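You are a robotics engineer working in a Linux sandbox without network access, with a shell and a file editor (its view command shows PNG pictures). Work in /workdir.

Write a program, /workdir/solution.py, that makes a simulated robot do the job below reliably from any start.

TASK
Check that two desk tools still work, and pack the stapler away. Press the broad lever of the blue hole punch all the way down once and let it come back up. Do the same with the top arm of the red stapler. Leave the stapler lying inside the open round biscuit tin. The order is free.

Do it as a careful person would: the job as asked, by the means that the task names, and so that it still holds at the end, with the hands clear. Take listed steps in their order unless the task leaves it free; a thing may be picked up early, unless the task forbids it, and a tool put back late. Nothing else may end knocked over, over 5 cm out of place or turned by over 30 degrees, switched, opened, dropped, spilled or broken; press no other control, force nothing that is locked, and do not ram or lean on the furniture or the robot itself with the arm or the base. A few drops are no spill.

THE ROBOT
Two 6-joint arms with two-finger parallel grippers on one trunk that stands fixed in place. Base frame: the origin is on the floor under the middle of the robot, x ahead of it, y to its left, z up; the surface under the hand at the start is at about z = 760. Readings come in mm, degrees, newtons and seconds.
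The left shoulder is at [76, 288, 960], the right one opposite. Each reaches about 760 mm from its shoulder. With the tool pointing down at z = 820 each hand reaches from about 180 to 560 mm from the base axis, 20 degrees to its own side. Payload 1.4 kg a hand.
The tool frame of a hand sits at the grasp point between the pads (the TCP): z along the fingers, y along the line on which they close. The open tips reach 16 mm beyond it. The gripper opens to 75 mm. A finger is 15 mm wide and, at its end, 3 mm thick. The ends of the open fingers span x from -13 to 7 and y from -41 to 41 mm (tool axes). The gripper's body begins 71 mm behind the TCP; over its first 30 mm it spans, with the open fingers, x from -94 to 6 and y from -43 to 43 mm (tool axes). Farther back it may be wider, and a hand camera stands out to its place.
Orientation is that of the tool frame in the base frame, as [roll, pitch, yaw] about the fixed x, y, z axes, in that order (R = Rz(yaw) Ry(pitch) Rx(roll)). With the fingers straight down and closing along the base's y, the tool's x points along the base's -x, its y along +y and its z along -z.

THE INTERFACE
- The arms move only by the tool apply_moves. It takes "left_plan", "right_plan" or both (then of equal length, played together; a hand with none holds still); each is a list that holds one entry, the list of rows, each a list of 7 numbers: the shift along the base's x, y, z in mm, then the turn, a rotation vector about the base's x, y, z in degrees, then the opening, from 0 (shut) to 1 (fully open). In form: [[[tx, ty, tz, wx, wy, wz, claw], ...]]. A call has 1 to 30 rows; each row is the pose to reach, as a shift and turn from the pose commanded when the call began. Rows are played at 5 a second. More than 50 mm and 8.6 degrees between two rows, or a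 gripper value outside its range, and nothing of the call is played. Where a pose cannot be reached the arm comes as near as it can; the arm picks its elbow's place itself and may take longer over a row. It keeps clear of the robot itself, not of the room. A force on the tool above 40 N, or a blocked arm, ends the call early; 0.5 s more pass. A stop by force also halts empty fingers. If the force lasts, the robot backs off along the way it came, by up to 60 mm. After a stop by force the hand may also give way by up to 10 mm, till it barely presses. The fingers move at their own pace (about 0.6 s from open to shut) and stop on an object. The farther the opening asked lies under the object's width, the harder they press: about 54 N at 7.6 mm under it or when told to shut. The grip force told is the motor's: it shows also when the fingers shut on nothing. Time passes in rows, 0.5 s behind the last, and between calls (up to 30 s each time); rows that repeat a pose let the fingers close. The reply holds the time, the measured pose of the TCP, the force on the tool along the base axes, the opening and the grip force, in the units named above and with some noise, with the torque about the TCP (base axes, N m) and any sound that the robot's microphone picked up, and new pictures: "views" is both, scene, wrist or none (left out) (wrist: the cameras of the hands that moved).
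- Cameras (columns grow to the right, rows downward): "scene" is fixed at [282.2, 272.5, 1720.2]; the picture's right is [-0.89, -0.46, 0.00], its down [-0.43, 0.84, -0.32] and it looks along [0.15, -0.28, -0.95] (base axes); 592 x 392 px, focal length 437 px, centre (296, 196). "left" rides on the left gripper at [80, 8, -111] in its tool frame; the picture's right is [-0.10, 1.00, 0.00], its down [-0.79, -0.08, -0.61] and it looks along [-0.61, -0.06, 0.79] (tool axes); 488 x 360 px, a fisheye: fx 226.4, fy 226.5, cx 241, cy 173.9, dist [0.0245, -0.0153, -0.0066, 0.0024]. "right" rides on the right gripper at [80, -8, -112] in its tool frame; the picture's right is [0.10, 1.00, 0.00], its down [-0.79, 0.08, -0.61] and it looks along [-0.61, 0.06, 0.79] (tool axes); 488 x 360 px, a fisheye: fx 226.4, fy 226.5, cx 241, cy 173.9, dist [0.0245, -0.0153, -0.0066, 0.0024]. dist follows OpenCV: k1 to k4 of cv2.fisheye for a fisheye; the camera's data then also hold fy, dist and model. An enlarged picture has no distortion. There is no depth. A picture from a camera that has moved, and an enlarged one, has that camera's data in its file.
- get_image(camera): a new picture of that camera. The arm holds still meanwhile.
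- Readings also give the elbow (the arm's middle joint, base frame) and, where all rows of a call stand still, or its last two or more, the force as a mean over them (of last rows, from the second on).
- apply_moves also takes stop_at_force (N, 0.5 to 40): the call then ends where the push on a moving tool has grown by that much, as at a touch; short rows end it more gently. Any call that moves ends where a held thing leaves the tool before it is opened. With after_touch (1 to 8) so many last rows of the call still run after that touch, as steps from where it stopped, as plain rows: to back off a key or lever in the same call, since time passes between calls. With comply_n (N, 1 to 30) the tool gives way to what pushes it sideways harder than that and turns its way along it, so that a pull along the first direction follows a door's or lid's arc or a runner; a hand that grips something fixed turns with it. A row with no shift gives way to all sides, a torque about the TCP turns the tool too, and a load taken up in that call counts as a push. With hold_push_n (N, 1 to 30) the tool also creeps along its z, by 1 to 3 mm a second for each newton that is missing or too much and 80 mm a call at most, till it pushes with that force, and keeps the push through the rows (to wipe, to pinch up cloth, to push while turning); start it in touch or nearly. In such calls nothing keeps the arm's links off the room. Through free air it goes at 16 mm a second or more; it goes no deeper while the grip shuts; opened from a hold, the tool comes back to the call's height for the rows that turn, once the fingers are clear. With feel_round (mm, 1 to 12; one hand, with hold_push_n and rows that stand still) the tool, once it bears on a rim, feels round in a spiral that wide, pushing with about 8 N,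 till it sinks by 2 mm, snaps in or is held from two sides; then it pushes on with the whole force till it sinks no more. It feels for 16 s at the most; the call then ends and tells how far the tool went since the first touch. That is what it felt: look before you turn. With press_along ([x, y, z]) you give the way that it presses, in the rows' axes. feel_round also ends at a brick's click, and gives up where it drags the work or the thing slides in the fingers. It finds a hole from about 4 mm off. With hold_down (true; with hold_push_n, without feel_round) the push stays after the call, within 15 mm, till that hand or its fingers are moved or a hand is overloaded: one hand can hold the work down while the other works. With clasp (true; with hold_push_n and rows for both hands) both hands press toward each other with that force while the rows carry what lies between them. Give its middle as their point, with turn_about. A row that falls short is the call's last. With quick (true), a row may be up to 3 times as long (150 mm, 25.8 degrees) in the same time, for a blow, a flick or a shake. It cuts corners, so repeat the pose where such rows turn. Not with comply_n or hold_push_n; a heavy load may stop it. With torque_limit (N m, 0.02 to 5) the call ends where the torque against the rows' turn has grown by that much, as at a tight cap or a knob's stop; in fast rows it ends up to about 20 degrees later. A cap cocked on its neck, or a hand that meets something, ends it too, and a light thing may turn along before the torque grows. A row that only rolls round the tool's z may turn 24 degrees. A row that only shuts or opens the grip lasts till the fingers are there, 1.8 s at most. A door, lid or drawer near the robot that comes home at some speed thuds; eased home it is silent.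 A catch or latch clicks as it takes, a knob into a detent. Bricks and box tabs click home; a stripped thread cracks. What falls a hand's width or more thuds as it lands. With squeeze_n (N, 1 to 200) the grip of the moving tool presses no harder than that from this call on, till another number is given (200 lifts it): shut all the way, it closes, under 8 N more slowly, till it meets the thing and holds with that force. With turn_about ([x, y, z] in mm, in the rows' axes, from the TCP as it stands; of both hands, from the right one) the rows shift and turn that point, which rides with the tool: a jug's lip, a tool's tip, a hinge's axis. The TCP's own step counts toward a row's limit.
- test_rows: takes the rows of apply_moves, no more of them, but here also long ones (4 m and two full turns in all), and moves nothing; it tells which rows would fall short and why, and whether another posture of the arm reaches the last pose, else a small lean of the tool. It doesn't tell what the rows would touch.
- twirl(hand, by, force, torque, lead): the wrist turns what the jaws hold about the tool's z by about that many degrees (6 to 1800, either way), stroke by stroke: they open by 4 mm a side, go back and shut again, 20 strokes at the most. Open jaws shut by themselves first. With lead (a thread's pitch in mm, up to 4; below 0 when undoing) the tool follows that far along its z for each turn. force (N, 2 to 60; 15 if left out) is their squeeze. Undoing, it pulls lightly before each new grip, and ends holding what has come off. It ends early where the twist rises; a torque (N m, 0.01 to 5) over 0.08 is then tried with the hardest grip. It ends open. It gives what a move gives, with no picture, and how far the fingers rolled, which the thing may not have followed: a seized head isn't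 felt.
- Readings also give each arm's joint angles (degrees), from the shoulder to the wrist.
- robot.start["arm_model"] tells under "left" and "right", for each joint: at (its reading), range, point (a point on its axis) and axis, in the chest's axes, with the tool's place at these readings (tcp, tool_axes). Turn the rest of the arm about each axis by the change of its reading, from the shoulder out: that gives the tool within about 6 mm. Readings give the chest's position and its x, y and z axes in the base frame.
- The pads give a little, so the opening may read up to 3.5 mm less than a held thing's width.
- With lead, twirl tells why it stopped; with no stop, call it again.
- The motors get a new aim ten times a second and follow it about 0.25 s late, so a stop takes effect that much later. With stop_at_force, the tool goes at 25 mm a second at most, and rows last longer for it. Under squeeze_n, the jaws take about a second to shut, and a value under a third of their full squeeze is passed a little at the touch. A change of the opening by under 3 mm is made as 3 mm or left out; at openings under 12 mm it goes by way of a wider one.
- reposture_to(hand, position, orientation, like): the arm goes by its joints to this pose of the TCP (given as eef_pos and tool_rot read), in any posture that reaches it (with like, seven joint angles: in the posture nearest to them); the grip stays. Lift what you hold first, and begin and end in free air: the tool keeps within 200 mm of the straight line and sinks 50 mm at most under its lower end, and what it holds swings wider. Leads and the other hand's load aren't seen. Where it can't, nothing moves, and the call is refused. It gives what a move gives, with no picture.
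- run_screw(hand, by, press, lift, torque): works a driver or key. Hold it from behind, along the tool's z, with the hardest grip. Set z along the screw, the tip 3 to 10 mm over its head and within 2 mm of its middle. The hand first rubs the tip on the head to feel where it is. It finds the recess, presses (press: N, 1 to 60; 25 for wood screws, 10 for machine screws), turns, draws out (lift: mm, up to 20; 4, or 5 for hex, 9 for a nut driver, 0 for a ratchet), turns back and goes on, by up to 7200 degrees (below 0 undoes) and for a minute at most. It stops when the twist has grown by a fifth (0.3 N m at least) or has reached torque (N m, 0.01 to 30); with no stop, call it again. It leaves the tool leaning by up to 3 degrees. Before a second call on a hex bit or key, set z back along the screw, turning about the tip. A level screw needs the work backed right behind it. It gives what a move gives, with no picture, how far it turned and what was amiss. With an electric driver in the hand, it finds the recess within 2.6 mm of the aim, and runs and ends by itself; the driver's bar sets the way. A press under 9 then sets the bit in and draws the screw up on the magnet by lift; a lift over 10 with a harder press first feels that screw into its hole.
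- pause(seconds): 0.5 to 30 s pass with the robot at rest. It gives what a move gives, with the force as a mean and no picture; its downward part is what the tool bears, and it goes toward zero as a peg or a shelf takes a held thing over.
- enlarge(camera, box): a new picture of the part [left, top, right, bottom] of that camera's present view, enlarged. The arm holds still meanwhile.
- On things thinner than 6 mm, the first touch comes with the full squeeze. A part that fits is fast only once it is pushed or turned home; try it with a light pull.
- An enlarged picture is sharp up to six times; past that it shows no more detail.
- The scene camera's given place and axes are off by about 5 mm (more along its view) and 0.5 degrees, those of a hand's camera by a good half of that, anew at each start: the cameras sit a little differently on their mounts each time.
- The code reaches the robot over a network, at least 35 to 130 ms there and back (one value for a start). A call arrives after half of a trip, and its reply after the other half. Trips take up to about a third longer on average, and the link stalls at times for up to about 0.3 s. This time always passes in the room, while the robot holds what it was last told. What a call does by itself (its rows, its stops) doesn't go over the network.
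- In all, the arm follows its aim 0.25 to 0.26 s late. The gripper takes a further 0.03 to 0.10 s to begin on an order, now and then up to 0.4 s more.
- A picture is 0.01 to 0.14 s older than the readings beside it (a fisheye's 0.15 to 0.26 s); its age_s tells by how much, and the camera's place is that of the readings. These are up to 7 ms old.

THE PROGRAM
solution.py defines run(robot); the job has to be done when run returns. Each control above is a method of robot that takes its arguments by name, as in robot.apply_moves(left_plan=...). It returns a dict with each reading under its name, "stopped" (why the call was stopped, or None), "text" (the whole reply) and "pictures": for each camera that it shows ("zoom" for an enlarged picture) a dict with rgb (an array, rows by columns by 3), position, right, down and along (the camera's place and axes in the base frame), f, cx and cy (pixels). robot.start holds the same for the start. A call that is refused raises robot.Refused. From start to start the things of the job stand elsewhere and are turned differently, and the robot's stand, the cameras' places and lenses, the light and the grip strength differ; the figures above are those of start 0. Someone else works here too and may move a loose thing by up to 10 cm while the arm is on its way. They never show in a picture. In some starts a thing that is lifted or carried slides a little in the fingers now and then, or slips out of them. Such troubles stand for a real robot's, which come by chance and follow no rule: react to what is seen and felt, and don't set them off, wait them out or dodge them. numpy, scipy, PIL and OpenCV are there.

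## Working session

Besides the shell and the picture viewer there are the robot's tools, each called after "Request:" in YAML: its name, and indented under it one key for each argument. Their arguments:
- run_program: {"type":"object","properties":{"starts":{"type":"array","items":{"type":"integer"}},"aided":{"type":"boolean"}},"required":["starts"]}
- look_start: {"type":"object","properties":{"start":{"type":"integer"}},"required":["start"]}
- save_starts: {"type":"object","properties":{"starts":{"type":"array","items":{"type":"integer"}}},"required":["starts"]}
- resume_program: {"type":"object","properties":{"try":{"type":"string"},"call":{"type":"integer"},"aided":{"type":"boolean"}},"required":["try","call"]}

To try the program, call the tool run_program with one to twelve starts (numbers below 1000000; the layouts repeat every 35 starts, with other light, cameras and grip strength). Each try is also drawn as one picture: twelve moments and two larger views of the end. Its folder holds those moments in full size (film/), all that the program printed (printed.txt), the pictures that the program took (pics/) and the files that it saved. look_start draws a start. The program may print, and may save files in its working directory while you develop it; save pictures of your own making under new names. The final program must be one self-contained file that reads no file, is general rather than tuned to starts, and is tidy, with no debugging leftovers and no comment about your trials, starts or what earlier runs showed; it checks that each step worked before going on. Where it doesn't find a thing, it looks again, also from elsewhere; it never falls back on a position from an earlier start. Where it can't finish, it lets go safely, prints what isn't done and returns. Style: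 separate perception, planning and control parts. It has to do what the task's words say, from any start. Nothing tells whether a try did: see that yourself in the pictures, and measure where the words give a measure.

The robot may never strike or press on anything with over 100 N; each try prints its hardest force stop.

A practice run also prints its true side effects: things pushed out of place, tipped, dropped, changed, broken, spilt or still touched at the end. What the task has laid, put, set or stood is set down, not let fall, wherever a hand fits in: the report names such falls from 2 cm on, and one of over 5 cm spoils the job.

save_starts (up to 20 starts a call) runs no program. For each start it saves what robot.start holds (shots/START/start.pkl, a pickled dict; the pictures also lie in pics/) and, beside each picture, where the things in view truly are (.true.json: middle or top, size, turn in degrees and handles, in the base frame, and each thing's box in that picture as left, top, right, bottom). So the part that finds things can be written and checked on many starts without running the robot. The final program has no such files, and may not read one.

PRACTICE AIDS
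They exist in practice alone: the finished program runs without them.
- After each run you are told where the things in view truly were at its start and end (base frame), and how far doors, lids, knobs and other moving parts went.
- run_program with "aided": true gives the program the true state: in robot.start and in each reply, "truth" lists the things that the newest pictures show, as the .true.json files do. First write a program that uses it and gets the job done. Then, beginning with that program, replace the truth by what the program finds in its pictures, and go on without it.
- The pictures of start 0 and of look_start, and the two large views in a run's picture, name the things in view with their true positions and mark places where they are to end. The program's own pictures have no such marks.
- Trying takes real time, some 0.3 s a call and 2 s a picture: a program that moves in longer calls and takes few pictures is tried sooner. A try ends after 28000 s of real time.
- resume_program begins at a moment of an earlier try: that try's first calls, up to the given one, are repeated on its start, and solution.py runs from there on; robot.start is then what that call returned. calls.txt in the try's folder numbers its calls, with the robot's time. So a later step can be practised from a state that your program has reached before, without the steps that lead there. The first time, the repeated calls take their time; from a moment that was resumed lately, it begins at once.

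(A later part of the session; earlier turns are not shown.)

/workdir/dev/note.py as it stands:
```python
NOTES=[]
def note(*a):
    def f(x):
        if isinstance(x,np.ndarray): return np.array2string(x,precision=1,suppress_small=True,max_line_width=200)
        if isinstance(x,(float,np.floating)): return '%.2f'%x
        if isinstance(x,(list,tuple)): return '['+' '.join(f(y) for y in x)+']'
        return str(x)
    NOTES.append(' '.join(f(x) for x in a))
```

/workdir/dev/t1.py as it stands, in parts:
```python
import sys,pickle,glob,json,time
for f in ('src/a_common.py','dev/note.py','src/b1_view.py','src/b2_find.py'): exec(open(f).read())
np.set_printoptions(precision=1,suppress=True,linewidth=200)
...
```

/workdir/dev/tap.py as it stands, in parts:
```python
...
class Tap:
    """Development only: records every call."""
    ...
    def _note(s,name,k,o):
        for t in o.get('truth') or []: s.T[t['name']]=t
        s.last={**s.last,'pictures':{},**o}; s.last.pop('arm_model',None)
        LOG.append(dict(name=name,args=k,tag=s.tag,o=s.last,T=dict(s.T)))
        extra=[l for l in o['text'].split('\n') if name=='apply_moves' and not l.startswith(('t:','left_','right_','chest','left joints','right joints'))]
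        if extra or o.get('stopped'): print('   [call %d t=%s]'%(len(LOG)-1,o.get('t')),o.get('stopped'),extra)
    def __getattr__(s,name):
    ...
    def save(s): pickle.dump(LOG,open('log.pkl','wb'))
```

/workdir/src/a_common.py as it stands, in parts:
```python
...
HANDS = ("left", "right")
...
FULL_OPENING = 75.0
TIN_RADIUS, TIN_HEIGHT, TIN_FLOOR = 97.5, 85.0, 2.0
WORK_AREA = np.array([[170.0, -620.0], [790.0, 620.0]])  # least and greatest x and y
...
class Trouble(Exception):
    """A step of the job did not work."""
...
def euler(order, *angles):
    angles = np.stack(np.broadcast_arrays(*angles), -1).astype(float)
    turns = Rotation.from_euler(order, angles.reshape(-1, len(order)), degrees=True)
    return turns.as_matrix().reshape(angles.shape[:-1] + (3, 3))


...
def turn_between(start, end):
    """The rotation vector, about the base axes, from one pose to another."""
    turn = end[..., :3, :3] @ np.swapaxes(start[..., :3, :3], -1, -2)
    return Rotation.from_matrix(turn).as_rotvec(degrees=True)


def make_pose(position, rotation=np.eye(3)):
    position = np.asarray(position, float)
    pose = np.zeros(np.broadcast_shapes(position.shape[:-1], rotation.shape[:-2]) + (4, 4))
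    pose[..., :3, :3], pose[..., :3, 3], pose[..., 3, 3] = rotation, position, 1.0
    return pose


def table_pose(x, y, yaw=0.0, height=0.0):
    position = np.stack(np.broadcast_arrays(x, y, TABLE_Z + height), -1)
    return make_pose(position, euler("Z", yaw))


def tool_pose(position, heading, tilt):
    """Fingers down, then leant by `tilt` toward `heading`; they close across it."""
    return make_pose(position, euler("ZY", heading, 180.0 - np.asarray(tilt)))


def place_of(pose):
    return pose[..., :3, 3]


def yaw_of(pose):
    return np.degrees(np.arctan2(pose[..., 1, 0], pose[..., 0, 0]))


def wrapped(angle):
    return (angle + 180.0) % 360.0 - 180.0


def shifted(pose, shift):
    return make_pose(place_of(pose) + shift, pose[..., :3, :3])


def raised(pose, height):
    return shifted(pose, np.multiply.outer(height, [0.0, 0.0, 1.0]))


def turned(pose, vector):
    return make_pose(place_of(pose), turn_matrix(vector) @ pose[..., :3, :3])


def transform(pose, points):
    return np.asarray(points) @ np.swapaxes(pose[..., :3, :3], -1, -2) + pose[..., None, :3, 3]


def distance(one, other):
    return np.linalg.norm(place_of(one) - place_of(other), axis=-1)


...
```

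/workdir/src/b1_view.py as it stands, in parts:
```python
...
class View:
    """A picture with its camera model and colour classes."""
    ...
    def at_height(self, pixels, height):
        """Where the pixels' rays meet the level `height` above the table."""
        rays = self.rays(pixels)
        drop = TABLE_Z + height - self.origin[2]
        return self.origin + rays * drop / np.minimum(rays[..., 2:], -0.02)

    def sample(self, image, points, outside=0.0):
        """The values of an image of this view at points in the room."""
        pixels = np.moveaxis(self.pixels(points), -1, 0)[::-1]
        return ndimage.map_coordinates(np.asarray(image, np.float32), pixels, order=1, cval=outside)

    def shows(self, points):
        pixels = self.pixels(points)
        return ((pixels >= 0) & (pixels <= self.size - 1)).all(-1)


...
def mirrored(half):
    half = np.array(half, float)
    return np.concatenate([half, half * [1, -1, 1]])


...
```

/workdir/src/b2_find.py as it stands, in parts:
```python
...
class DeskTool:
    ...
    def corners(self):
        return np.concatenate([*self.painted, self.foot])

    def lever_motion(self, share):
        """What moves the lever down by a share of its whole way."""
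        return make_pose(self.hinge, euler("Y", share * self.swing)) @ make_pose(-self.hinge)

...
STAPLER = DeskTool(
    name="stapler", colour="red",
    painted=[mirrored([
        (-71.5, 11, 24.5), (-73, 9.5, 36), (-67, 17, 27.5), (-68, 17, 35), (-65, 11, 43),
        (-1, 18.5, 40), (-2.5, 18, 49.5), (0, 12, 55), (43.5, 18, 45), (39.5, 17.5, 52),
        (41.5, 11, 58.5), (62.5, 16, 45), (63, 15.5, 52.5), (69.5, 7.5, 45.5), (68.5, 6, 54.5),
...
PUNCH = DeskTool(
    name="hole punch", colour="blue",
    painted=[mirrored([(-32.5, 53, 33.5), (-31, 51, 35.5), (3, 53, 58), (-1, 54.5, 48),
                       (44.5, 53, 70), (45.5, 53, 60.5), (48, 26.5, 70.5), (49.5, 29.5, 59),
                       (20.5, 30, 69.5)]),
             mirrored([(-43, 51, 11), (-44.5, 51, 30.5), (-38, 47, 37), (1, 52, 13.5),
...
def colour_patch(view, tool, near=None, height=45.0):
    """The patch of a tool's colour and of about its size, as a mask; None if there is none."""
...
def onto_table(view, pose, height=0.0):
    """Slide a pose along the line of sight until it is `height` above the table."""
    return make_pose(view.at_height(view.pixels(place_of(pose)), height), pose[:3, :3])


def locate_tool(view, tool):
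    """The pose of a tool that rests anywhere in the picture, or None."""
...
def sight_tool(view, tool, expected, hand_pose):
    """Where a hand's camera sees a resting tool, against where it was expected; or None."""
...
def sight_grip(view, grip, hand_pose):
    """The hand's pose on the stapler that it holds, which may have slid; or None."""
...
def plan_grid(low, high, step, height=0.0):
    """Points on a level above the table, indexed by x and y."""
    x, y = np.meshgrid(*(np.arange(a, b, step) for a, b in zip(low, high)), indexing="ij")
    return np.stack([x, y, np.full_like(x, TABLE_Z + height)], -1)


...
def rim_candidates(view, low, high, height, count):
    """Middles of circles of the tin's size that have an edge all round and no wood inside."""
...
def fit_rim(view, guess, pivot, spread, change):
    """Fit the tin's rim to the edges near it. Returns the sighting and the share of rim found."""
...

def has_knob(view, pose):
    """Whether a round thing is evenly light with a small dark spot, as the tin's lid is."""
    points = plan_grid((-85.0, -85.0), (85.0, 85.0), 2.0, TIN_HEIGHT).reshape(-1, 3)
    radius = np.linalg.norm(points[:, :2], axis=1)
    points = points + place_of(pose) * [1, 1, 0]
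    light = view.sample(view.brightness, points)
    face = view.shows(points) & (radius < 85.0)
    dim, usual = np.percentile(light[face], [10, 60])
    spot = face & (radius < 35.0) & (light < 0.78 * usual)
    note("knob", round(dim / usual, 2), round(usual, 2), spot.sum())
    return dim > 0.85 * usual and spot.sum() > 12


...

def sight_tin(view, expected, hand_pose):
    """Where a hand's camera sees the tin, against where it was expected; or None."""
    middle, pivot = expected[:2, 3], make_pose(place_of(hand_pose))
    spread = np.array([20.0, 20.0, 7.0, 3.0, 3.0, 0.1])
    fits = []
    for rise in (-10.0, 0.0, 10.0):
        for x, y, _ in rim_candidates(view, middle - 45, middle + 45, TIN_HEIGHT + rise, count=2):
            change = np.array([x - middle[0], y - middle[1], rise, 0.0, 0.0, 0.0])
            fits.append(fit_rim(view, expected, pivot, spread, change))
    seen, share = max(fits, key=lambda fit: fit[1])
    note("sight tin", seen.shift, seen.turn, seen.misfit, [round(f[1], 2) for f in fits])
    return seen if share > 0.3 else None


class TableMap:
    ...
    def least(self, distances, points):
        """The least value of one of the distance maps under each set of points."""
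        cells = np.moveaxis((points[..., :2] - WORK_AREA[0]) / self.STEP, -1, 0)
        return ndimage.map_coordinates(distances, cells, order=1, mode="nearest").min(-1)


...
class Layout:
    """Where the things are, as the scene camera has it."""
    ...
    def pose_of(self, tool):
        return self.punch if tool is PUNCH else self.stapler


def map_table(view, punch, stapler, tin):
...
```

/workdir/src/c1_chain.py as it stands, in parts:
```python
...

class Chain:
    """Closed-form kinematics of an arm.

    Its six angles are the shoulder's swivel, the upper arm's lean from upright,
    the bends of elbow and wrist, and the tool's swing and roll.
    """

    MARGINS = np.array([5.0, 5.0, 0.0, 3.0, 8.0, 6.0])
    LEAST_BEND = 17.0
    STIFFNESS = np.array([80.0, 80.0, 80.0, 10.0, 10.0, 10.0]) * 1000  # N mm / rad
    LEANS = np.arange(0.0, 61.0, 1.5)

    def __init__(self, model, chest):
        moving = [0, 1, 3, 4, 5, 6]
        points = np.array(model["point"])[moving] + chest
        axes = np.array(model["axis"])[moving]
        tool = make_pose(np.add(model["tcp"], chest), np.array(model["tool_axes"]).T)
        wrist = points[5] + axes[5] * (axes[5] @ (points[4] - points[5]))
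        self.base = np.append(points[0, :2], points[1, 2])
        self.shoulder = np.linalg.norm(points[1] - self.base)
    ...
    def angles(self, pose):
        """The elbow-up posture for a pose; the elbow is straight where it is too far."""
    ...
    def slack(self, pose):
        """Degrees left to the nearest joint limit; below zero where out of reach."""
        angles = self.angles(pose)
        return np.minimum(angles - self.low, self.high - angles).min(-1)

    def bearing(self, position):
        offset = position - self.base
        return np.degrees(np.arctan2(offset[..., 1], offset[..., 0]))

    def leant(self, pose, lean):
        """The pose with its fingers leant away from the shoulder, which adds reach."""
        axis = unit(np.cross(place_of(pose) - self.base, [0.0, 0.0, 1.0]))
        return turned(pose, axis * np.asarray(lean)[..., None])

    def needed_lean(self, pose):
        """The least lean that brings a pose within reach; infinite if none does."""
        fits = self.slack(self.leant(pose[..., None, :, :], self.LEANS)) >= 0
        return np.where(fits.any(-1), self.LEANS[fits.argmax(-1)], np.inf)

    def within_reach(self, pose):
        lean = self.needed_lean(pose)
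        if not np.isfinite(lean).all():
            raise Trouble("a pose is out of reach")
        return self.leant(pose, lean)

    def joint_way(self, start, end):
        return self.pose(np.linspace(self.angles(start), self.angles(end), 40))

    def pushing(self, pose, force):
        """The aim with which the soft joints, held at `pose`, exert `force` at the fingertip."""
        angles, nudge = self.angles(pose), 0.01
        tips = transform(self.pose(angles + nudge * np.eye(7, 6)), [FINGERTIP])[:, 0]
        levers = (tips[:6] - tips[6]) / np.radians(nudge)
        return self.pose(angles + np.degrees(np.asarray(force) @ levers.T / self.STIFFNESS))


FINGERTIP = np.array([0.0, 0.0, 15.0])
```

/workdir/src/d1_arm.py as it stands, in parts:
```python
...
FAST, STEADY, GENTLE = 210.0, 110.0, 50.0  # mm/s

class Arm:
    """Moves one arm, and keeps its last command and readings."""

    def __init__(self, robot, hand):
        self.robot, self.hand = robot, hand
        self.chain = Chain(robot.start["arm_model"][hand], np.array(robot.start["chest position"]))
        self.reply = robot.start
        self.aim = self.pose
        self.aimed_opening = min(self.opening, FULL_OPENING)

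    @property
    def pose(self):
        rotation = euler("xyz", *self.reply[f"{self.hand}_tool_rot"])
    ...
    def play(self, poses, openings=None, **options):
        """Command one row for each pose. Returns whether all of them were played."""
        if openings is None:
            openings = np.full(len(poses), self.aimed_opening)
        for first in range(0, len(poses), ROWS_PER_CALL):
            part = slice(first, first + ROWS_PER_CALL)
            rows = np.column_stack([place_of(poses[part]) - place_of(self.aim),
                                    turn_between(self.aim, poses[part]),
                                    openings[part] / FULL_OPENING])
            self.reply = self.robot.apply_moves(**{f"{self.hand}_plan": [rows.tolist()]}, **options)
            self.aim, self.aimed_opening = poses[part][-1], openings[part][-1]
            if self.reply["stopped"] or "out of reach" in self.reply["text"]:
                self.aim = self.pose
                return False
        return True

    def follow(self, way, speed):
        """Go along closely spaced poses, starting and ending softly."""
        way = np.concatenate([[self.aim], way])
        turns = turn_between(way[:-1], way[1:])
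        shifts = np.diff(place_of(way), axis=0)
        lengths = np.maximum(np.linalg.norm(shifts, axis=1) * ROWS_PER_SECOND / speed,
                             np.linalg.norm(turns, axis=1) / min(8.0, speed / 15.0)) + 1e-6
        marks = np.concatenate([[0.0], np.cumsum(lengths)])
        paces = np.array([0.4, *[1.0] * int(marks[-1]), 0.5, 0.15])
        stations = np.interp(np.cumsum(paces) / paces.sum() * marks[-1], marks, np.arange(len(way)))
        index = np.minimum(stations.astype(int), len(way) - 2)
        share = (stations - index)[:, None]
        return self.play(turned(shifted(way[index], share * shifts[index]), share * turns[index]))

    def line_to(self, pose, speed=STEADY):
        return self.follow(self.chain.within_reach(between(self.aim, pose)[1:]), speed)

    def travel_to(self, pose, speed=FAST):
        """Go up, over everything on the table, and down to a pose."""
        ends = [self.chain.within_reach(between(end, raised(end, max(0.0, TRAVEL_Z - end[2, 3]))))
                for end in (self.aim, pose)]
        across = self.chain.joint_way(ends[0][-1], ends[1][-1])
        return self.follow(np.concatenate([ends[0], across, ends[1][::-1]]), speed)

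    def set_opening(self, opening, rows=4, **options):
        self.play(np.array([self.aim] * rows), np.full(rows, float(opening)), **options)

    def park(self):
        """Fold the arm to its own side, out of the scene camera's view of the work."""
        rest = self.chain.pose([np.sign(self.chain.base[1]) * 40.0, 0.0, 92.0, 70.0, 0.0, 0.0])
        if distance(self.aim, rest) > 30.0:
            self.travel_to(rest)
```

```bash
cd /workdir; python3 - <<'E'
s=open('src/b2_find.py').read()
a=s.index('def has_knob'); b=s.index('def sight_tin')
s=s[:a]+'''def lid_likeness(view, pose):
    """How much a round thing looks like the tin's lid: light, with a small dark knob."""
    points = plan_grid((-85.0, -85.0), (85.0, 85.0), 2.0, TIN_HEIGHT).reshape(-1, 3)
    radius = np.linalg.norm(points[:, :2], axis=1)
    points = points + place_of(pose) * [1, 1, 0]
    light = view.sample(view.rgb[..., 1], points)
    middle = view.shows(points) & (radius < 35.0)
    spot = (light[middle] < 0.78 * np.median(light[middle])).sum() if middle.any() else 0
    face = np.percentile(light[view.shows(points) & (radius < 85.0)], 75)
    note("knob", face, spot)
    return face + (face > 0.6 and 20 < spot < 200)


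def locate_tin(view):
    """The pose of the open tin anywhere in the picture, or None."""
    slant = 3.0 if view.fisheye else 0.5
    spread = np.array([10.0, 10.0, 10.0, slant, slant, 0.1])
    found = []
    for x, y, _ in rim_candidates(view, *WORK_AREA, TIN_HEIGHT, count=5):
        guess = table_pose(x, y)
        seen, share = fit_rim(view, guess, raised(guess, TIN_HEIGHT), spread, np.zeros(6))
        if share > 0.4:
            note("tin?", place_of(seen.pose), share)
            lid = lid_likeness(view, seen.pose)
            rim = onto_table(view, raised(seen.pose, TIN_HEIGHT), TIN_HEIGHT)
            if lid < 1.0:
                found.append((share - lid, table_pose(*rim[:2, 3])))
    return max(found, key=lambda entry: entry[0])[1] if found else None


'''+s[b:]
open('src/b2_find.py','w').write(s)
s=open('src/c1_chain.py').read()
s=s.replace('''    def needed_lean(self, pose):
        """The least lean that brings a pose within reach; infinite if none does."""
        fits = self.slack(self.leant(pose[..., None, :, :], self.LEANS)) >= 0
        return np.where(fits.any(-1), self.LEANS[fits.argmax(-1)], np.inf)
''','''    def needed_lean(self, pose, leans=np.arange(0.0, 61.0, 1.0)):
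        """The first of some leans that brings a pose within reach; infinite if none does."""
        poses = pose.reshape(-1, 4, 4)
        needed = np.full(len(poses), np.inf)
        for lean in leans:
            left = np.flatnonzero(np.isinf(needed))
            if len(left):
                needed[left[self.slack(self.leant(poses[left], lean)) >= 0]] = lean
        return needed.reshape(pose.shape[:-2])
''').replace("    LEANS = np.arange(0.0, 61.0, 1.5)\n","").replace("FINGERTIP = np.array([0.0, 0.0, 15.0])\n\n\n","").replace("\nclass Chain:","""
FINGERTIP = np.array([2.0, 0.0, 15.0])
PRESS_OPENING, CLEAR_OPENING = 13.0, 66.0
GREATEST_PUSH = 33.0
LOW_CARRY, HIGH_CARRY = 22.0, TIN_HEIGHT + 25.0


class Chain:""")
open('src/c1_chain.py','w').write(s)
E
cat > src/c2_plan.py <<'E'
def hand_outline():
    """Points on the outside of the open fingers and of the camera, in the tool frame."""
    sections = [(15, -8, 3, 2), (-3, -17, 6, 2), (-20, -28, 10, 2), (-40, -45, 17, 3), (-60, -90, 25, 4)]
    finger = [(x, CLEAR_OPENING / 2 + thickness, z)
              for z, back, thickness, count in sections for x in np.linspace(back, 7, count)]
    camera = [(30, 4, -120), (55, 4, -120), (71, 18, -118), (89, 18, -104), (103, 18, -122)]
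    return mirrored(finger + camera)


HAND_OUTLINE = hand_outline()
STAPLER_OUTLINE = mirrored([(x, 19, 0) for x in np.linspace(-75, 75, 7)])


def clearance(points, layout):
    """The least distance from each set of points to the hole punch and the tin's wall."""
    def box_distance(beyond):
        return np.linalg.norm(np.maximum(beyond, 0), axis=-1) + np.minimum(beyond.max(-1), 0)

    local = (points - place_of(layout.punch)) @ layout.punch[:3, :3]
    to_punch = box_distance(np.abs(local) - PUNCH.corners.max(0))
    local = points - place_of(layout.tin)
    wall = np.abs(np.hypot(local[..., 0], local[..., 1]) - TIN_RADIUS) - 1.5
    to_tin = box_distance(np.stack([wall, local[..., 2] - TIN_HEIGHT], -1))
    return np.minimum(to_punch, to_tin).min(-1)


def shortfall(value, wanted, scale, least=-np.inf):
    """A cost that grows as a value falls short of what is wanted."""
    return np.where(value < least, np.inf, (np.maximum(wanted - value, 0.0) / scale)**2)


def reach_cost(chain, hand_poses):
    """Zero where a pose leaves the arm reach to spare for corrections."""
    lean = chain.needed_lean(hand_poses, (-6, -3, 0, 3, 6, 10, 15, 20, 25, 30))
    roll = np.abs(chain.angles(hand_poses)[..., 5])
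    return shortfall(-lean, 6.0, 6.0) + shortfall(-roll, -90.0, 10.0)


def holding_cost(chain, hand_poses, layout):
    """How awkward it is to take or release the stapler with the hand at these poses."""
    room = clearance(transform(hand_poses, HAND_OUTLINE), layout)
    return reach_cost(chain, raised(hand_poses, LOW_CARRY)) + shortfall(room, 28.0, 10.0, least=-6.0)


def upright_grips():
    """Poses of the hand on the sides of the standing stapler's arm, and their costs."""
    along, heading, tilt = (values.ravel() for values in np.meshgrid(
        [-15.0, 0.0, 15.0], [0.0, 180.0], np.arange(-14.0, 36.0, 7.0)))
    grips = tool_pose(np.column_stack([along, 0 * along, 34.0 + 0.13 * along]), heading, tilt)
    return grips, ((tilt - 7.0) / 20.0)**2 + (along / 15.0)**2


def plan_press(chains, layout, tool):
    """The hand, and its pose as it first touches the lever."""
    pose = layout.pose_of(tool)
    point = transform(pose, [tool.press_point])[0]
    options = []
    for hand, chain in chains.items():
        # Two fingertips astride the stapler's narrow back cannot slip off it.
        headings = yaw_of(pose) + np.array([0, 180]) if tool is STAPLER else [chain.bearing(point)]
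        heading, skew, tilt = (values.ravel() for values in np.meshgrid(
            headings, np.arange(-45.0, 46.0, 15.0), np.arange(0.0, 41.0, 5.0)))
        touches = tool_pose(point, heading + skew, tilt) @ make_pose(-FINGERTIP)
        costs = holding_cost(chain, touches, layout) + ((tilt - 10) / 15)**2 + (skew / 25)**2
        options += [(cost, hand, touch) for cost, touch in zip(costs, touches) if np.isfinite(cost)]
    for cost, hand, touch in sorted(options, key=lambda option: option[0]):
        chain = chains[hand]
        deepest = chain.within_reach(raised(touch, -20.0))
        if chain.slack(chain.pushing(deepest, [0.0, 0.0, -GREATEST_PUSH])) >= 0:
            note("plan press", tool.name, hand, cost, chain.angles(touch))
            return hand, touch
    raise Trouble(f"no hand can press the {tool.name} where it stands")


@dataclass
class Transfer:
    """One hand's move of the stapler: into the tin, or to a spot on the way there."""

    hand: str
    grip: np.ndarray  # the hand's pose in the stapler's frame
    goal: np.ndarray
    into_tin: bool


def tin_goals(chain, grips, layout):
    """For each grip, the best pose of the stapler in the tin and its cost."""
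    goals = table_pose(*layout.tin[:2, 3], np.arange(0.0, 360.0, 10.0), TIN_FLOOR)
    hands = goals[:, None] @ grips
    costs = holding_cost(chain, hands, layout) + 0.3 * reach_cost(chain, raised(hands, HIGH_CARRY))
    costs += (chain.angles(hands)[..., 5] / 150.0)**2
    return goals[costs.argmin(0)], costs.min(0)


def free_spots(chains, layout, most=700):
    """Poses in which the stapler can stand on bare table, near enough to be passed on."""
    places = plan_grid(*WORK_AREA, 12.0).reshape(-1, 3)
    far = np.max([np.linalg.norm((places - chain.base)[:, :2], axis=1) for chain in chains], axis=0)
    usable = (far < 590.0) & (layout.table.least(layout.table.to_edge, places[:, None]) > 30.0)
    usable &= np.linalg.norm(places - place_of(layout.tin), axis=1) > TIN_RADIUS
    yaws = np.arange(0.0, 360.0, 10.0)
    spots = table_pose(places[usable, :1], places[usable, 1:2], yaws).reshape(-1, 4, 4)
    outlines = transform(spots, STAPLER_OUTLINE)
    costs = (shortfall(layout.table.least(layout.table.to_edge, outlines), 55.0, 15.0, least=15.0)
             + shortfall(layout.table.least(layout.table.to_clutter, outlines), 30.0, 8.0)
             + shortfall(clearance(outlines, layout), 45.0, 15.0, least=12.0))
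    best = np.argsort(costs + np.repeat(shortfall(-far[usable], -470.0, 30.0), len(yaws)))[:most]
    return spots[best], costs[best]


def plan_transfer(chains, layout, held=None):
    """The next move of the stapler toward the tin; `held` is a transfer that has begun."""
    grips, grip_costs = upright_grips()
    options = []
    for hand, chain in chains.items():
        if held is None:
            own, taking = grips, grip_costs + holding_cost(chain, layout.stapler @ grips, layout)
        else:
            own, taking = held.grip[None], np.array([0.0 if hand == held.hand else np.inf])
        own, taking = own[np.isfinite(taking)], taking[np.isfinite(taking)]
        if not len(own):
            continue
        goals, packing = tin_goals(chain, own, layout)
        best = np.argmin(taking + packing)
        options.append((taking[best] + packing[best], Transfer(hand, own[best], goals[best], True)))

        for other in chains.values():
            packing = grip_costs + tin_goals(other, grips, layout)[1]
            useful = np.isfinite(packing)
            spots, spot_costs = free_spots([chain, other], layout) if useful.any() else ([], [])
            if not len(spots):
                continue
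            rest = (holding_cost(other, spots[:, None] @ grips[useful], layout) + packing[useful]).min(1)
            costs = taking + holding_cost(chain, spots[:, None] @ own, layout) + (spot_costs + rest)[:, None]
            spot, best = np.unravel_index(costs.argmin(), costs.shape)
            options.append((costs[spot, best] + 2.0, Transfer(hand, own[best], spots[spot], False)))
    note("options", [(c, t.hand, t.into_tin) for c, t in options])
    cost, transfer = min(options, key=lambda option: option[0], default=(np.inf, None))
    if not np.isfinite(cost):
        raise Trouble("the arms cannot bring the stapler to the tin from where it is")
    note("plan", transfer.hand, place_of(transfer.grip), transfer.grip[:3, 2] * 57, place_of(transfer.goal), yaw_of(transfer.goal), transfer.into_tin)
    return transfer


def plan_carry(chain, layout, start, transfer):
    """The stapler's way from above `start` to above its goal: low if there is room, else high."""
    share = np.linspace(0.0, 1.0, 21)
    ends = np.array([start, transfer.goal])
    bearings = chain.bearing(place_of(ends))
    rolls = wrapped(yaw_of(ends @ transfer.grip) + 180.0 - bearings)
    turn = np.diff(bearings + rolls)[0]
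    timings = np.array([share, share**3, 1 - (1 - share)**3])
    line = place_of(start) + np.outer(share, place_of(transfer.goal) - place_of(start))
    upright = make_pose([0, 0, 0], euler("Z", (timings - 1) * turn) @ transfer.goal[:3, :3])
    if not transfer.into_tin:
        bows = plan_grid((-120, -120), (121, 121), 24.0).reshape(-1, 3) * [1, 1, 0]
        places = line + bows[:, None] * (4 * share * (1 - share))[:, None]
        ways = raised(shifted(upright, places[:, None]), LOW_CARRY).reshape(-1, len(share), 4, 4)
        room = clearance(transform(ways, STAPLER_OUTLINE), layout)
        middles = place_of(ways)[..., None, :]
        costs = (shortfall(room, 45.0, 12.0, least=min(15.0, room[0, 0] - 1, room[0, -1] - 1))
                 + shortfall(layout.table.least(layout.table.to_edge, middles), 60.0, 15.0)
                 + shortfall(layout.table.least(layout.table.to_clutter, middles), 50.0, 25.0)
                 + 0.5 * holding_cost(chain, ways @ transfer.grip, layout)).mean(1)
        costs += distance(ways[:, 1:], ways[:, :-1]).sum(1) / 200.0
        note("carry", costs.min(), room[costs.argmin()].min(), turn)
        if np.isfinite(costs.min()):
            return ways[costs.argmin()]
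    return raised(shifted(upright[0], line), HIGH_CARRY)


def carrying_poses(chain, way, grip):
    """Hand poses within reach for a way of the stapler; a leant stapler is held higher."""
    hands = chain.within_reach(way @ grip)
    lowest = transform(hands @ np.linalg.inv(grip), STAPLER.corners)[..., 2].min(-1)
    return raised(hands, np.maximum(transform(way, STAPLER.corners)[..., 2].min(-1) - lowest, 0.0))


def lies_in_tin(stapler, tin):
    outline = transform(stapler, STAPLER_OUTLINE) - place_of(tin)
    return np.hypot(outline[:, 0], outline[:, 1]).max() < TIN_RADIUS + 10.0


E
python3 - <<'E'
s=open('/workdir/src/d1_arm.py').read()
s=s.replace('''        self.aimed_opening = min(self.opening, FULL_OPENING)
''','''        self.aimed_opening = min(self.opening, FULL_OPENING)
        self.lead = np.zeros(3)  # by how much the aim has to lead the soft joints
        self.offset, self.twist = np.zeros(3), np.zeros(3)  # of the readings against the layout
''')
s=s.replace('''    def set_opening(self''','''    def settle_at(self, pose, speed=STEADY):
        """Go straight to a pose and make up for sag and friction. Returns the last miss."""
        for _ in range(3):
            self.line_to(shifted(pose, self.lead), speed)
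            miss = place_of(pose) - place_of(self.pose)
            note("  miss", miss, self.lead)
            if (np.abs(miss) < [2.0, 2.0, 3.5]).all():
                break
            self.lead = np.clip(self.lead + 0.9 * miss, [-12, -12, -14], [12, 12, 25])
        return miss

    def align(self, sighting):
        """Take over what the hand's camera has shown about the errors of the readings."""
        self.offset = sighting.shift
        self.twist = euler("Z", -self.chain.bearing(place_of(self.pose))) @ sighting.turn

    def corrected(self, pose):
        """What the arm reads when its hand is truly at a pose in the layout."""
        twist = euler("Z", self.chain.bearing(place_of(pose))) @ self.twist
        return turned(shifted(pose, self.offset), twist)

    def view(self):
        self.reply = self.robot.pause(seconds=0.5)
        return View(self.robot.get_image(camera=self.hand)["pictures"][self.hand])

    def set_opening(self''')
s=s.replace('''            if self.reply["stopped"] or "out of reach" in self.reply["text"]:
                self.aim = self.pose
                return False
        return True
''','''            if self.reply["stopped"] or "out of reach" in self.reply["text"]:
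                self.aim = self.pose
                raise Stopped(f"the {self.hand} arm stopped: {self.reply['stopped'] or 'out of reach'}")
''').replace('Command one row for each pose. Returns whether all of them were played.','Command one row for each pose.')
s=s.replace("        return self.play(","        self.play(").replace("        return self.follow(","        self.follow(")
s=s.replace("class Arm:",'class Stopped(Trouble):\n    """A move ended early."""\n\n\nclass Arm:')
open('/workdir/src/d1_arm.py','w').write(s)
E
cat > src/d2_job.py <<'E'
def push_lever(arm, tool, pose, touch):
    """Push harder step by step until the lever stops yielding, then let it up.

    Returns whether it was felt to go its whole way.
    """
    arc = transform(pose @ tool.lever_motion(np.linspace(0.0, 1.0, 9)), [tool.press_point])[:, 0]
    arc -= arc[0]
    stroke = -arc[-1, 2]

    def push(force, depth):
        shift = [np.interp(depth, -arc[:, 2], arc[:, 0]), np.interp(depth, -arc[:, 2], arc[:, 1]), -depth]
        held = arm.chain.within_reach(shifted(touch, shift + arm.lead))
        aim = arm.chain.pushing(held, [0.0, 0.0, -force])
        arm.follow(arm.chain.joint_way(arm.aim, aim), GENTLE)
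        return touch[2, 3] - arm.pose[2, 3]

    depths = [push(2.0, 0.0)]
    for force in np.linspace(6.0, GREATEST_PUSH, 7):
        depths.append(push(force, min(depths[-1], stroke + 10.0)))
        note("  push", force, depths[0], depths[-1], np.array(arm.reply[arm.hand + "_force"]), (place_of(arm.pose) - place_of(touch))[:2], turn_between(touch, arm.pose), TRUTH(tool))
        if depths[-1] > stroke + 18.0:
            break
    arm.view()
    push(3.0, 0.0)
    return True


class Job:
    """Carries out the task, checking each step and repeating those that fail."""

    def __init__(self, robot):
        self.robot = robot
        self.arms = {hand: Arm(robot, hand) for hand in HANDS}
        self.chains = {hand: arm.chain for hand, arm in self.arms.items()}
        self.layout = None

    # Looking

    def scene_view(self):
        return View(self.robot.get_image(camera="scene")["pictures"]["scene"])

    def close_up(self, scene, tool):
        """Locate a tool in an enlarged part of the scene picture."""
        patch = colour_patch(scene, tool)
        if patch is None:
            return None
        middle = np.argwhere(patch).mean(0)[::-1]
        half = 110.0 * scene.focal / np.linalg.norm(scene.at_height(middle, 45.0) - scene.origin)
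        box = np.concatenate([np.maximum(middle - half, 0), np.minimum(middle + half, scene.size)])
        reply = self.robot.enlarge(camera="scene", box=box.astype(int).tolist())
        return locate_tool(View(reply["pictures"]["zoom"]), tool)

    def survey(self):
        for arm in self.arms.values():
            arm.park()
        scene = self.scene_view()
        found = [self.close_up(scene, PUNCH), self.close_up(scene, STAPLER), locate_tin(scene)]
        if any(pose is None for pose in found):
            raise Trouble("not everything is in sight")
        note("survey", [np.r_[p[:2, 3], yaw_of(p), p[2, 2]] for p in found])
        self.layout = Layout(*found, map_table(scene, *found))

    def approach(self, arm, tool, target, height):
        """Bring the open hand to `height` above a target on a tool, guided by its camera."""
        if arm.aimed_opening < CLEAR_OPENING:
            arm.set_opening(CLEAR_OPENING)
        arm.travel_to(raised(target, height + 15.0))
        for _ in range(2):
            sighting = sight_tool(arm.view(), tool, self.layout.pose_of(tool), arm.pose)
            if sighting is None or np.linalg.norm(sighting.shift) > 40.0:
                raise Trouble(f"the {tool.name} is not where it was")
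            arm.align(sighting)
            arm.settle_at(raised(arm.corrected(target), height))

    # Pressing

    def press(self, tool):
        hand, touch = plan_press(self.chains, self.layout, tool)
        arm = self.arms[hand]
        self.approach(arm, tool, touch, 25.0)
        touch = arm.corrected(touch)
        arm.set_opening(PRESS_OPENING)
        arm.settle_at(raised(touch, 10.0), GENTLE)
        push_lever(arm, tool, self.layout.pose_of(tool), touch)
        arm.line_to(raised(touch, 45.0))
        arm.set_opening(CLEAR_OPENING)
        sight_tool(arm.view(), tool, self.layout.pose_of(tool), arm.pose)

    # Packing

    def take(self, arm, transfer):
        target = self.layout.stapler @ transfer.grip
        self.approach(arm, STAPLER, target, 55.0)
        miss = arm.settle_at(arm.corrected(target), GENTLE)
        if miss[2] < -12.0:
            raise Trouble("the fingers came down on something")
        arm.set_opening(44.0, rows=2)
        arm.set_opening(0.0)
        note("closed", arm.opening, place_of(arm.pose) - place_of(arm.corrected(target)), turn_between(arm.corrected(target), arm.pose))
        if not 25.0 < arm.opening < 45.0:
            raise Trouble("the fingers missed the stapler")

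    def hold_at(self, arm, pose, grip, speed=STEADY):
        return arm.settle_at(arm.corrected(carrying_poses(arm.chain, pose, grip)), speed)

    def carry(self, arm, transfer):
        way = plan_carry(arm.chain, self.layout, self.layout.stapler, transfer)
        self.hold_at(arm, raised(self.layout.stapler, LOW_CARRY), transfer.grip, GENTLE)
        sight_grip(arm.view(), transfer.grip, arm.pose)
        self.hold_at(arm, way[0], transfer.grip)
        hands = arm.corrected(carrying_poses(arm.chain, way, transfer.grip))
        arm.follow(arm.chain.within_reach(shifted(hands, arm.lead)), STEADY)
        self.hold_at(arm, way[-1], transfer.grip)
        view = arm.view()
        note("held", TRUTH(None))
        grip = sight_grip(view, transfer.grip, arm.pose)
        if transfer.into_tin:
            sighting = sight_tin(view, self.layout.tin, arm.pose)
            if sighting is None:
                raise Trouble("the tin is not where it was")
            arm.offset[:2] = sighting.shift[:2]
            self.hold_at(arm, way[-1], transfer.grip)

    def set_down(self, arm, transfer):
        rest = arm.corrected(transfer.goal @ transfer.grip)
        arm.settle_at(raised(rest, 14.0), 70.0)
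        free_lag = arm.pose[2, 3] - arm.aim[2, 3]
        for depth in np.arange(6.0, 40.0, 6.0):
            arm.line_to(shifted(raised(rest, -depth), arm.lead), GENTLE)
            lag = arm.pose[2, 3] - arm.aim[2, 3] - free_lag
            note("  lower", depth, lag, arm.pose[2, 3] - rest[2, 3], arm.upward_force, TRUTH(None))
            if lag > 12.0:
                break
        arm.set_opening(44.0, rows=3)
        arm.set_opening(58.0, rows=2)
        arm.line_to(shifted(raised(rest, 70.0), arm.lead), 70.0)

    def pack(self):
        for _ in range(3):
            transfer = plan_transfer(self.chains, self.layout)
            arm = self.arms[transfer.hand]
            self.take(arm, transfer)
            self.carry(arm, transfer)
            self.set_down(arm, transfer)
            self.survey()
            if lies_in_tin(self.layout.stapler, self.layout.tin):
                return


def run(robot):
    job = Job(robot)
    job.survey()
    job.press(PUNCH)
    job.press(STAPLER)
    job.pack()
E
cat > dev/wrap.py <<'E'

_run=run
def TRUTH(tool):
    T=_tap.T
    if not T: return ''
    if tool is None: t=T['stapler']; return (t['centre'],t['yaw'],t['tilt'],t['foot_top_z'])
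    return T['stapler arm' if tool is STAPLER else 'hole punch lever']['now']
def run(robot):
    global _tap
    import traceback
    _tap=Tap(robot)
    try: _run(_tap)
    except Exception: print(traceback.format_exc()[-500:])
    finally:
        _tap.save(); open('notes.txt','w').write('\n'.join(NOTES)+'\n')
E
sed -i "s/NOTES.append(' '.join(f(x) for x in a))/NOTES.append(('%3d '%(len(LOG)-1) if 'LOG' in globals() else '')+' '.join(f(x) for x in a))/" dev/note.py
sed -i "s/if extra or o.get('stopped'): print(/if extra or o.get('stopped'): note(/" dev/tap.py
cat > dev/build.sh <<'E'
cd /workdir; cat src/a_common.py dev/note.py src/b1_view.py src/b2_find.py src/c1_chain.py src/c2_plan.py src/d1_arm.py src/d2_job.py dev/tap.py dev/wrap.py $1 > solution.py; python3 -c "import solution"
E
sh dev/build.sh
cat > dev/t2.py <<'E'
import sys; sys.path.insert(0,'.')
from solution import *
import glob
for f in sorted(glob.glob('runs/005_*/log.pkl')):
    L=pickle.load(open(f,'rb')); st=pickle.load(open('shots/0/start.pkl','rb'))
    e=[e for e in L if e['tag']=='scene'][0]; v=View(e['o']['pictures']['scene'])
    ch={h:Chain(st['arm_model'][h],np.array(st['chest position'])) for h in HANDS}
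    found=[locate_tool(v,PUNCH),locate_tool(v,STAPLER),locate_tin(v)]; lay=Layout(*found,map_table(v,*found)); NOTES.clear()
    t=time.time(); note([np.r_[p[:2,3],yaw_of(p)] for p in found],'edge',400-lay.table.least(lay.table.to_edge,np.array([[400,-50,0.]])))
    plan_press(ch,lay,PUNCH); plan_press(ch,lay,STAPLER); tr=plan_transfer(ch,lay); plan_carry(ch[tr.hand],lay,lay.stapler,tr)
    lay.stapler=tr.goal
    if not tr.into_tin: plan_transfer(ch,lay)
    print(f,time.time()-t); print('\n'.join(NOTES))
E
python3 dev/t2.py
```

```text
runs/005_start0/log.pkl 3.689544916152954
 -1 [[ 536.1   -7.5 -179.9] [ 500.5 -158.4   26.9] [493.6 227.6   0. ]] edge 377.00
 -1 plan press hole punch left 9.23 [-34.8  57.5  35.9  66.5   0.    0. ]
 -1 plan press stapler right 0.36 [18.6 55.3 42.7 67.2 -2.2 -8.1]
 -1 options [[27.18 left True] [34.53 left False] [52.79 left False] [20.07 right True] [6.25 right False] [22.07 right False]]
 -1 plan right [ 0.  0. 34.] [  6.9   0.  -56.6] [ 446. -140.  760.] 100.00 False
 -1 carry 0.75 32.01 73.06
 -1 options [[2.10 left True] [8.41 left False] [26.21 left False] [20.07 right True] [6.25 right False] [22.07 right False]]
 -1 plan left [ 0.  0. 34.] [-26.8   0.  -50.3] [493.6 227.6 762. ] 170.00 True
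runs/005_start1/log.pkl 2.1117453575134277
 -1 [[436.3 -48.  179.5] [ 366.9 -270.8  122.3] [390.8 162.5   0. ]] edge 281.00
 -1 plan press hole punch right 7.92 [36.4 44.2 59.6 71.2  0.   0. ]
 -1 plan press stapler right 0.00 [ 11.   13.2 110.4  52.7   9.3  68.4]
 -1 options [[6.19 left True] [7.33 left False] [9.96 left False] [1.40 right True] [5.28 right False] [3.40 right False]]
 -1 plan right [ 0.  0. 34.] [-26.8   0.  -50.3] [390.8 162.5 762. ] -130.00 True
runs/005_start2/log.pkl 2.162027597427368
 -1 [[439.1  -3.8 179.3] [ 440.7 -129.7  172.3] [404.  219.2   0. ]] edge 287.00
 -1 plan press hole punch right 7.92 [40.7 52.2 45.2 77.6  0.   0. ]
 -1 plan press stapler right 0.23 [26.6 30.3 85.9 55.5  5.6 33.9]
 -1 options [[3.86 left True] [7.20 left False] [10.82 left False] [7.48 right True] [4.64 right False] [7.48 right False]]
 -1 plan left [ 0.  0. 34.] [-26.8   0.  -50.3] [404.  219.2 762. ] 170.00 True
runs/005_start3/log.pkl 2.1825530529022217
 -1 [[492.4 -53.6 179.4] [ 407.2 -241.8  117.3] [449.6 157.2   0. ]] edge 338.00
 -1 plan press hole punch right 8.05 [31.8 49.5 49.9 70.6  0.   0. ]
 -1 plan press stapler right 0.00 [14.6 22.8 97.2 57.8  9.8 77.2]
 -1 options [[6.19 left True] [8.56 left False] [13.57 left False] [2.74 right True] [7.38 right False] [4.74 right False]]
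 -1 plan right [ 0.  0. 34.] [-32.7   0.  -46.7] [449.6 157.2 762. ] -130.00 True
runs/005_start6/log.pkl 1.811478853225708
 -1 [[ 540.2 -114.   180. ] [ 444.4 -284.3   67.4] [489.5 123.8   0. ]] edge 389.00
 -1 plan press hole punch right 8.30 [22.6 54.  41.7 74.3  0.   0. ]
 -1 plan press stapler right 0.00 [  9.9  35.7  77.   61.9  -8.4 -57.1]
 -1 options [[48.48 left True] [64.03 left False] [66.12 left False] [2.74 right True] [16.34 right False] [4.74 right False]]
 -1 plan right [ 0.  0. 34.] [ 32.7   0.  -46.7] [489.5 123.8 762. ] 40.00 True
runs/005_start8/log.pkl 1.0389416217803955
 -1 [[490.  -52.4 179.3] [ 417.6 -274.2   48.2] [455.  188.8   0. ]] edge 335.00
 -1 plan press hole punch right 8.05 [32.1 49.1 50.5 70.3  0.   0. ]
 -1 plan press stapler right 0.00 [ 10.   33.   81.4  57.6  -6.2 -37.7]
 -1 options [[5.33 right True] [6.83 right False] [7.33 right False]]
 -1 plan right [-15.  -0.  32.] [ 32.7   0.  -46.7] [455.  188.8 762. ] 50.00 True
```

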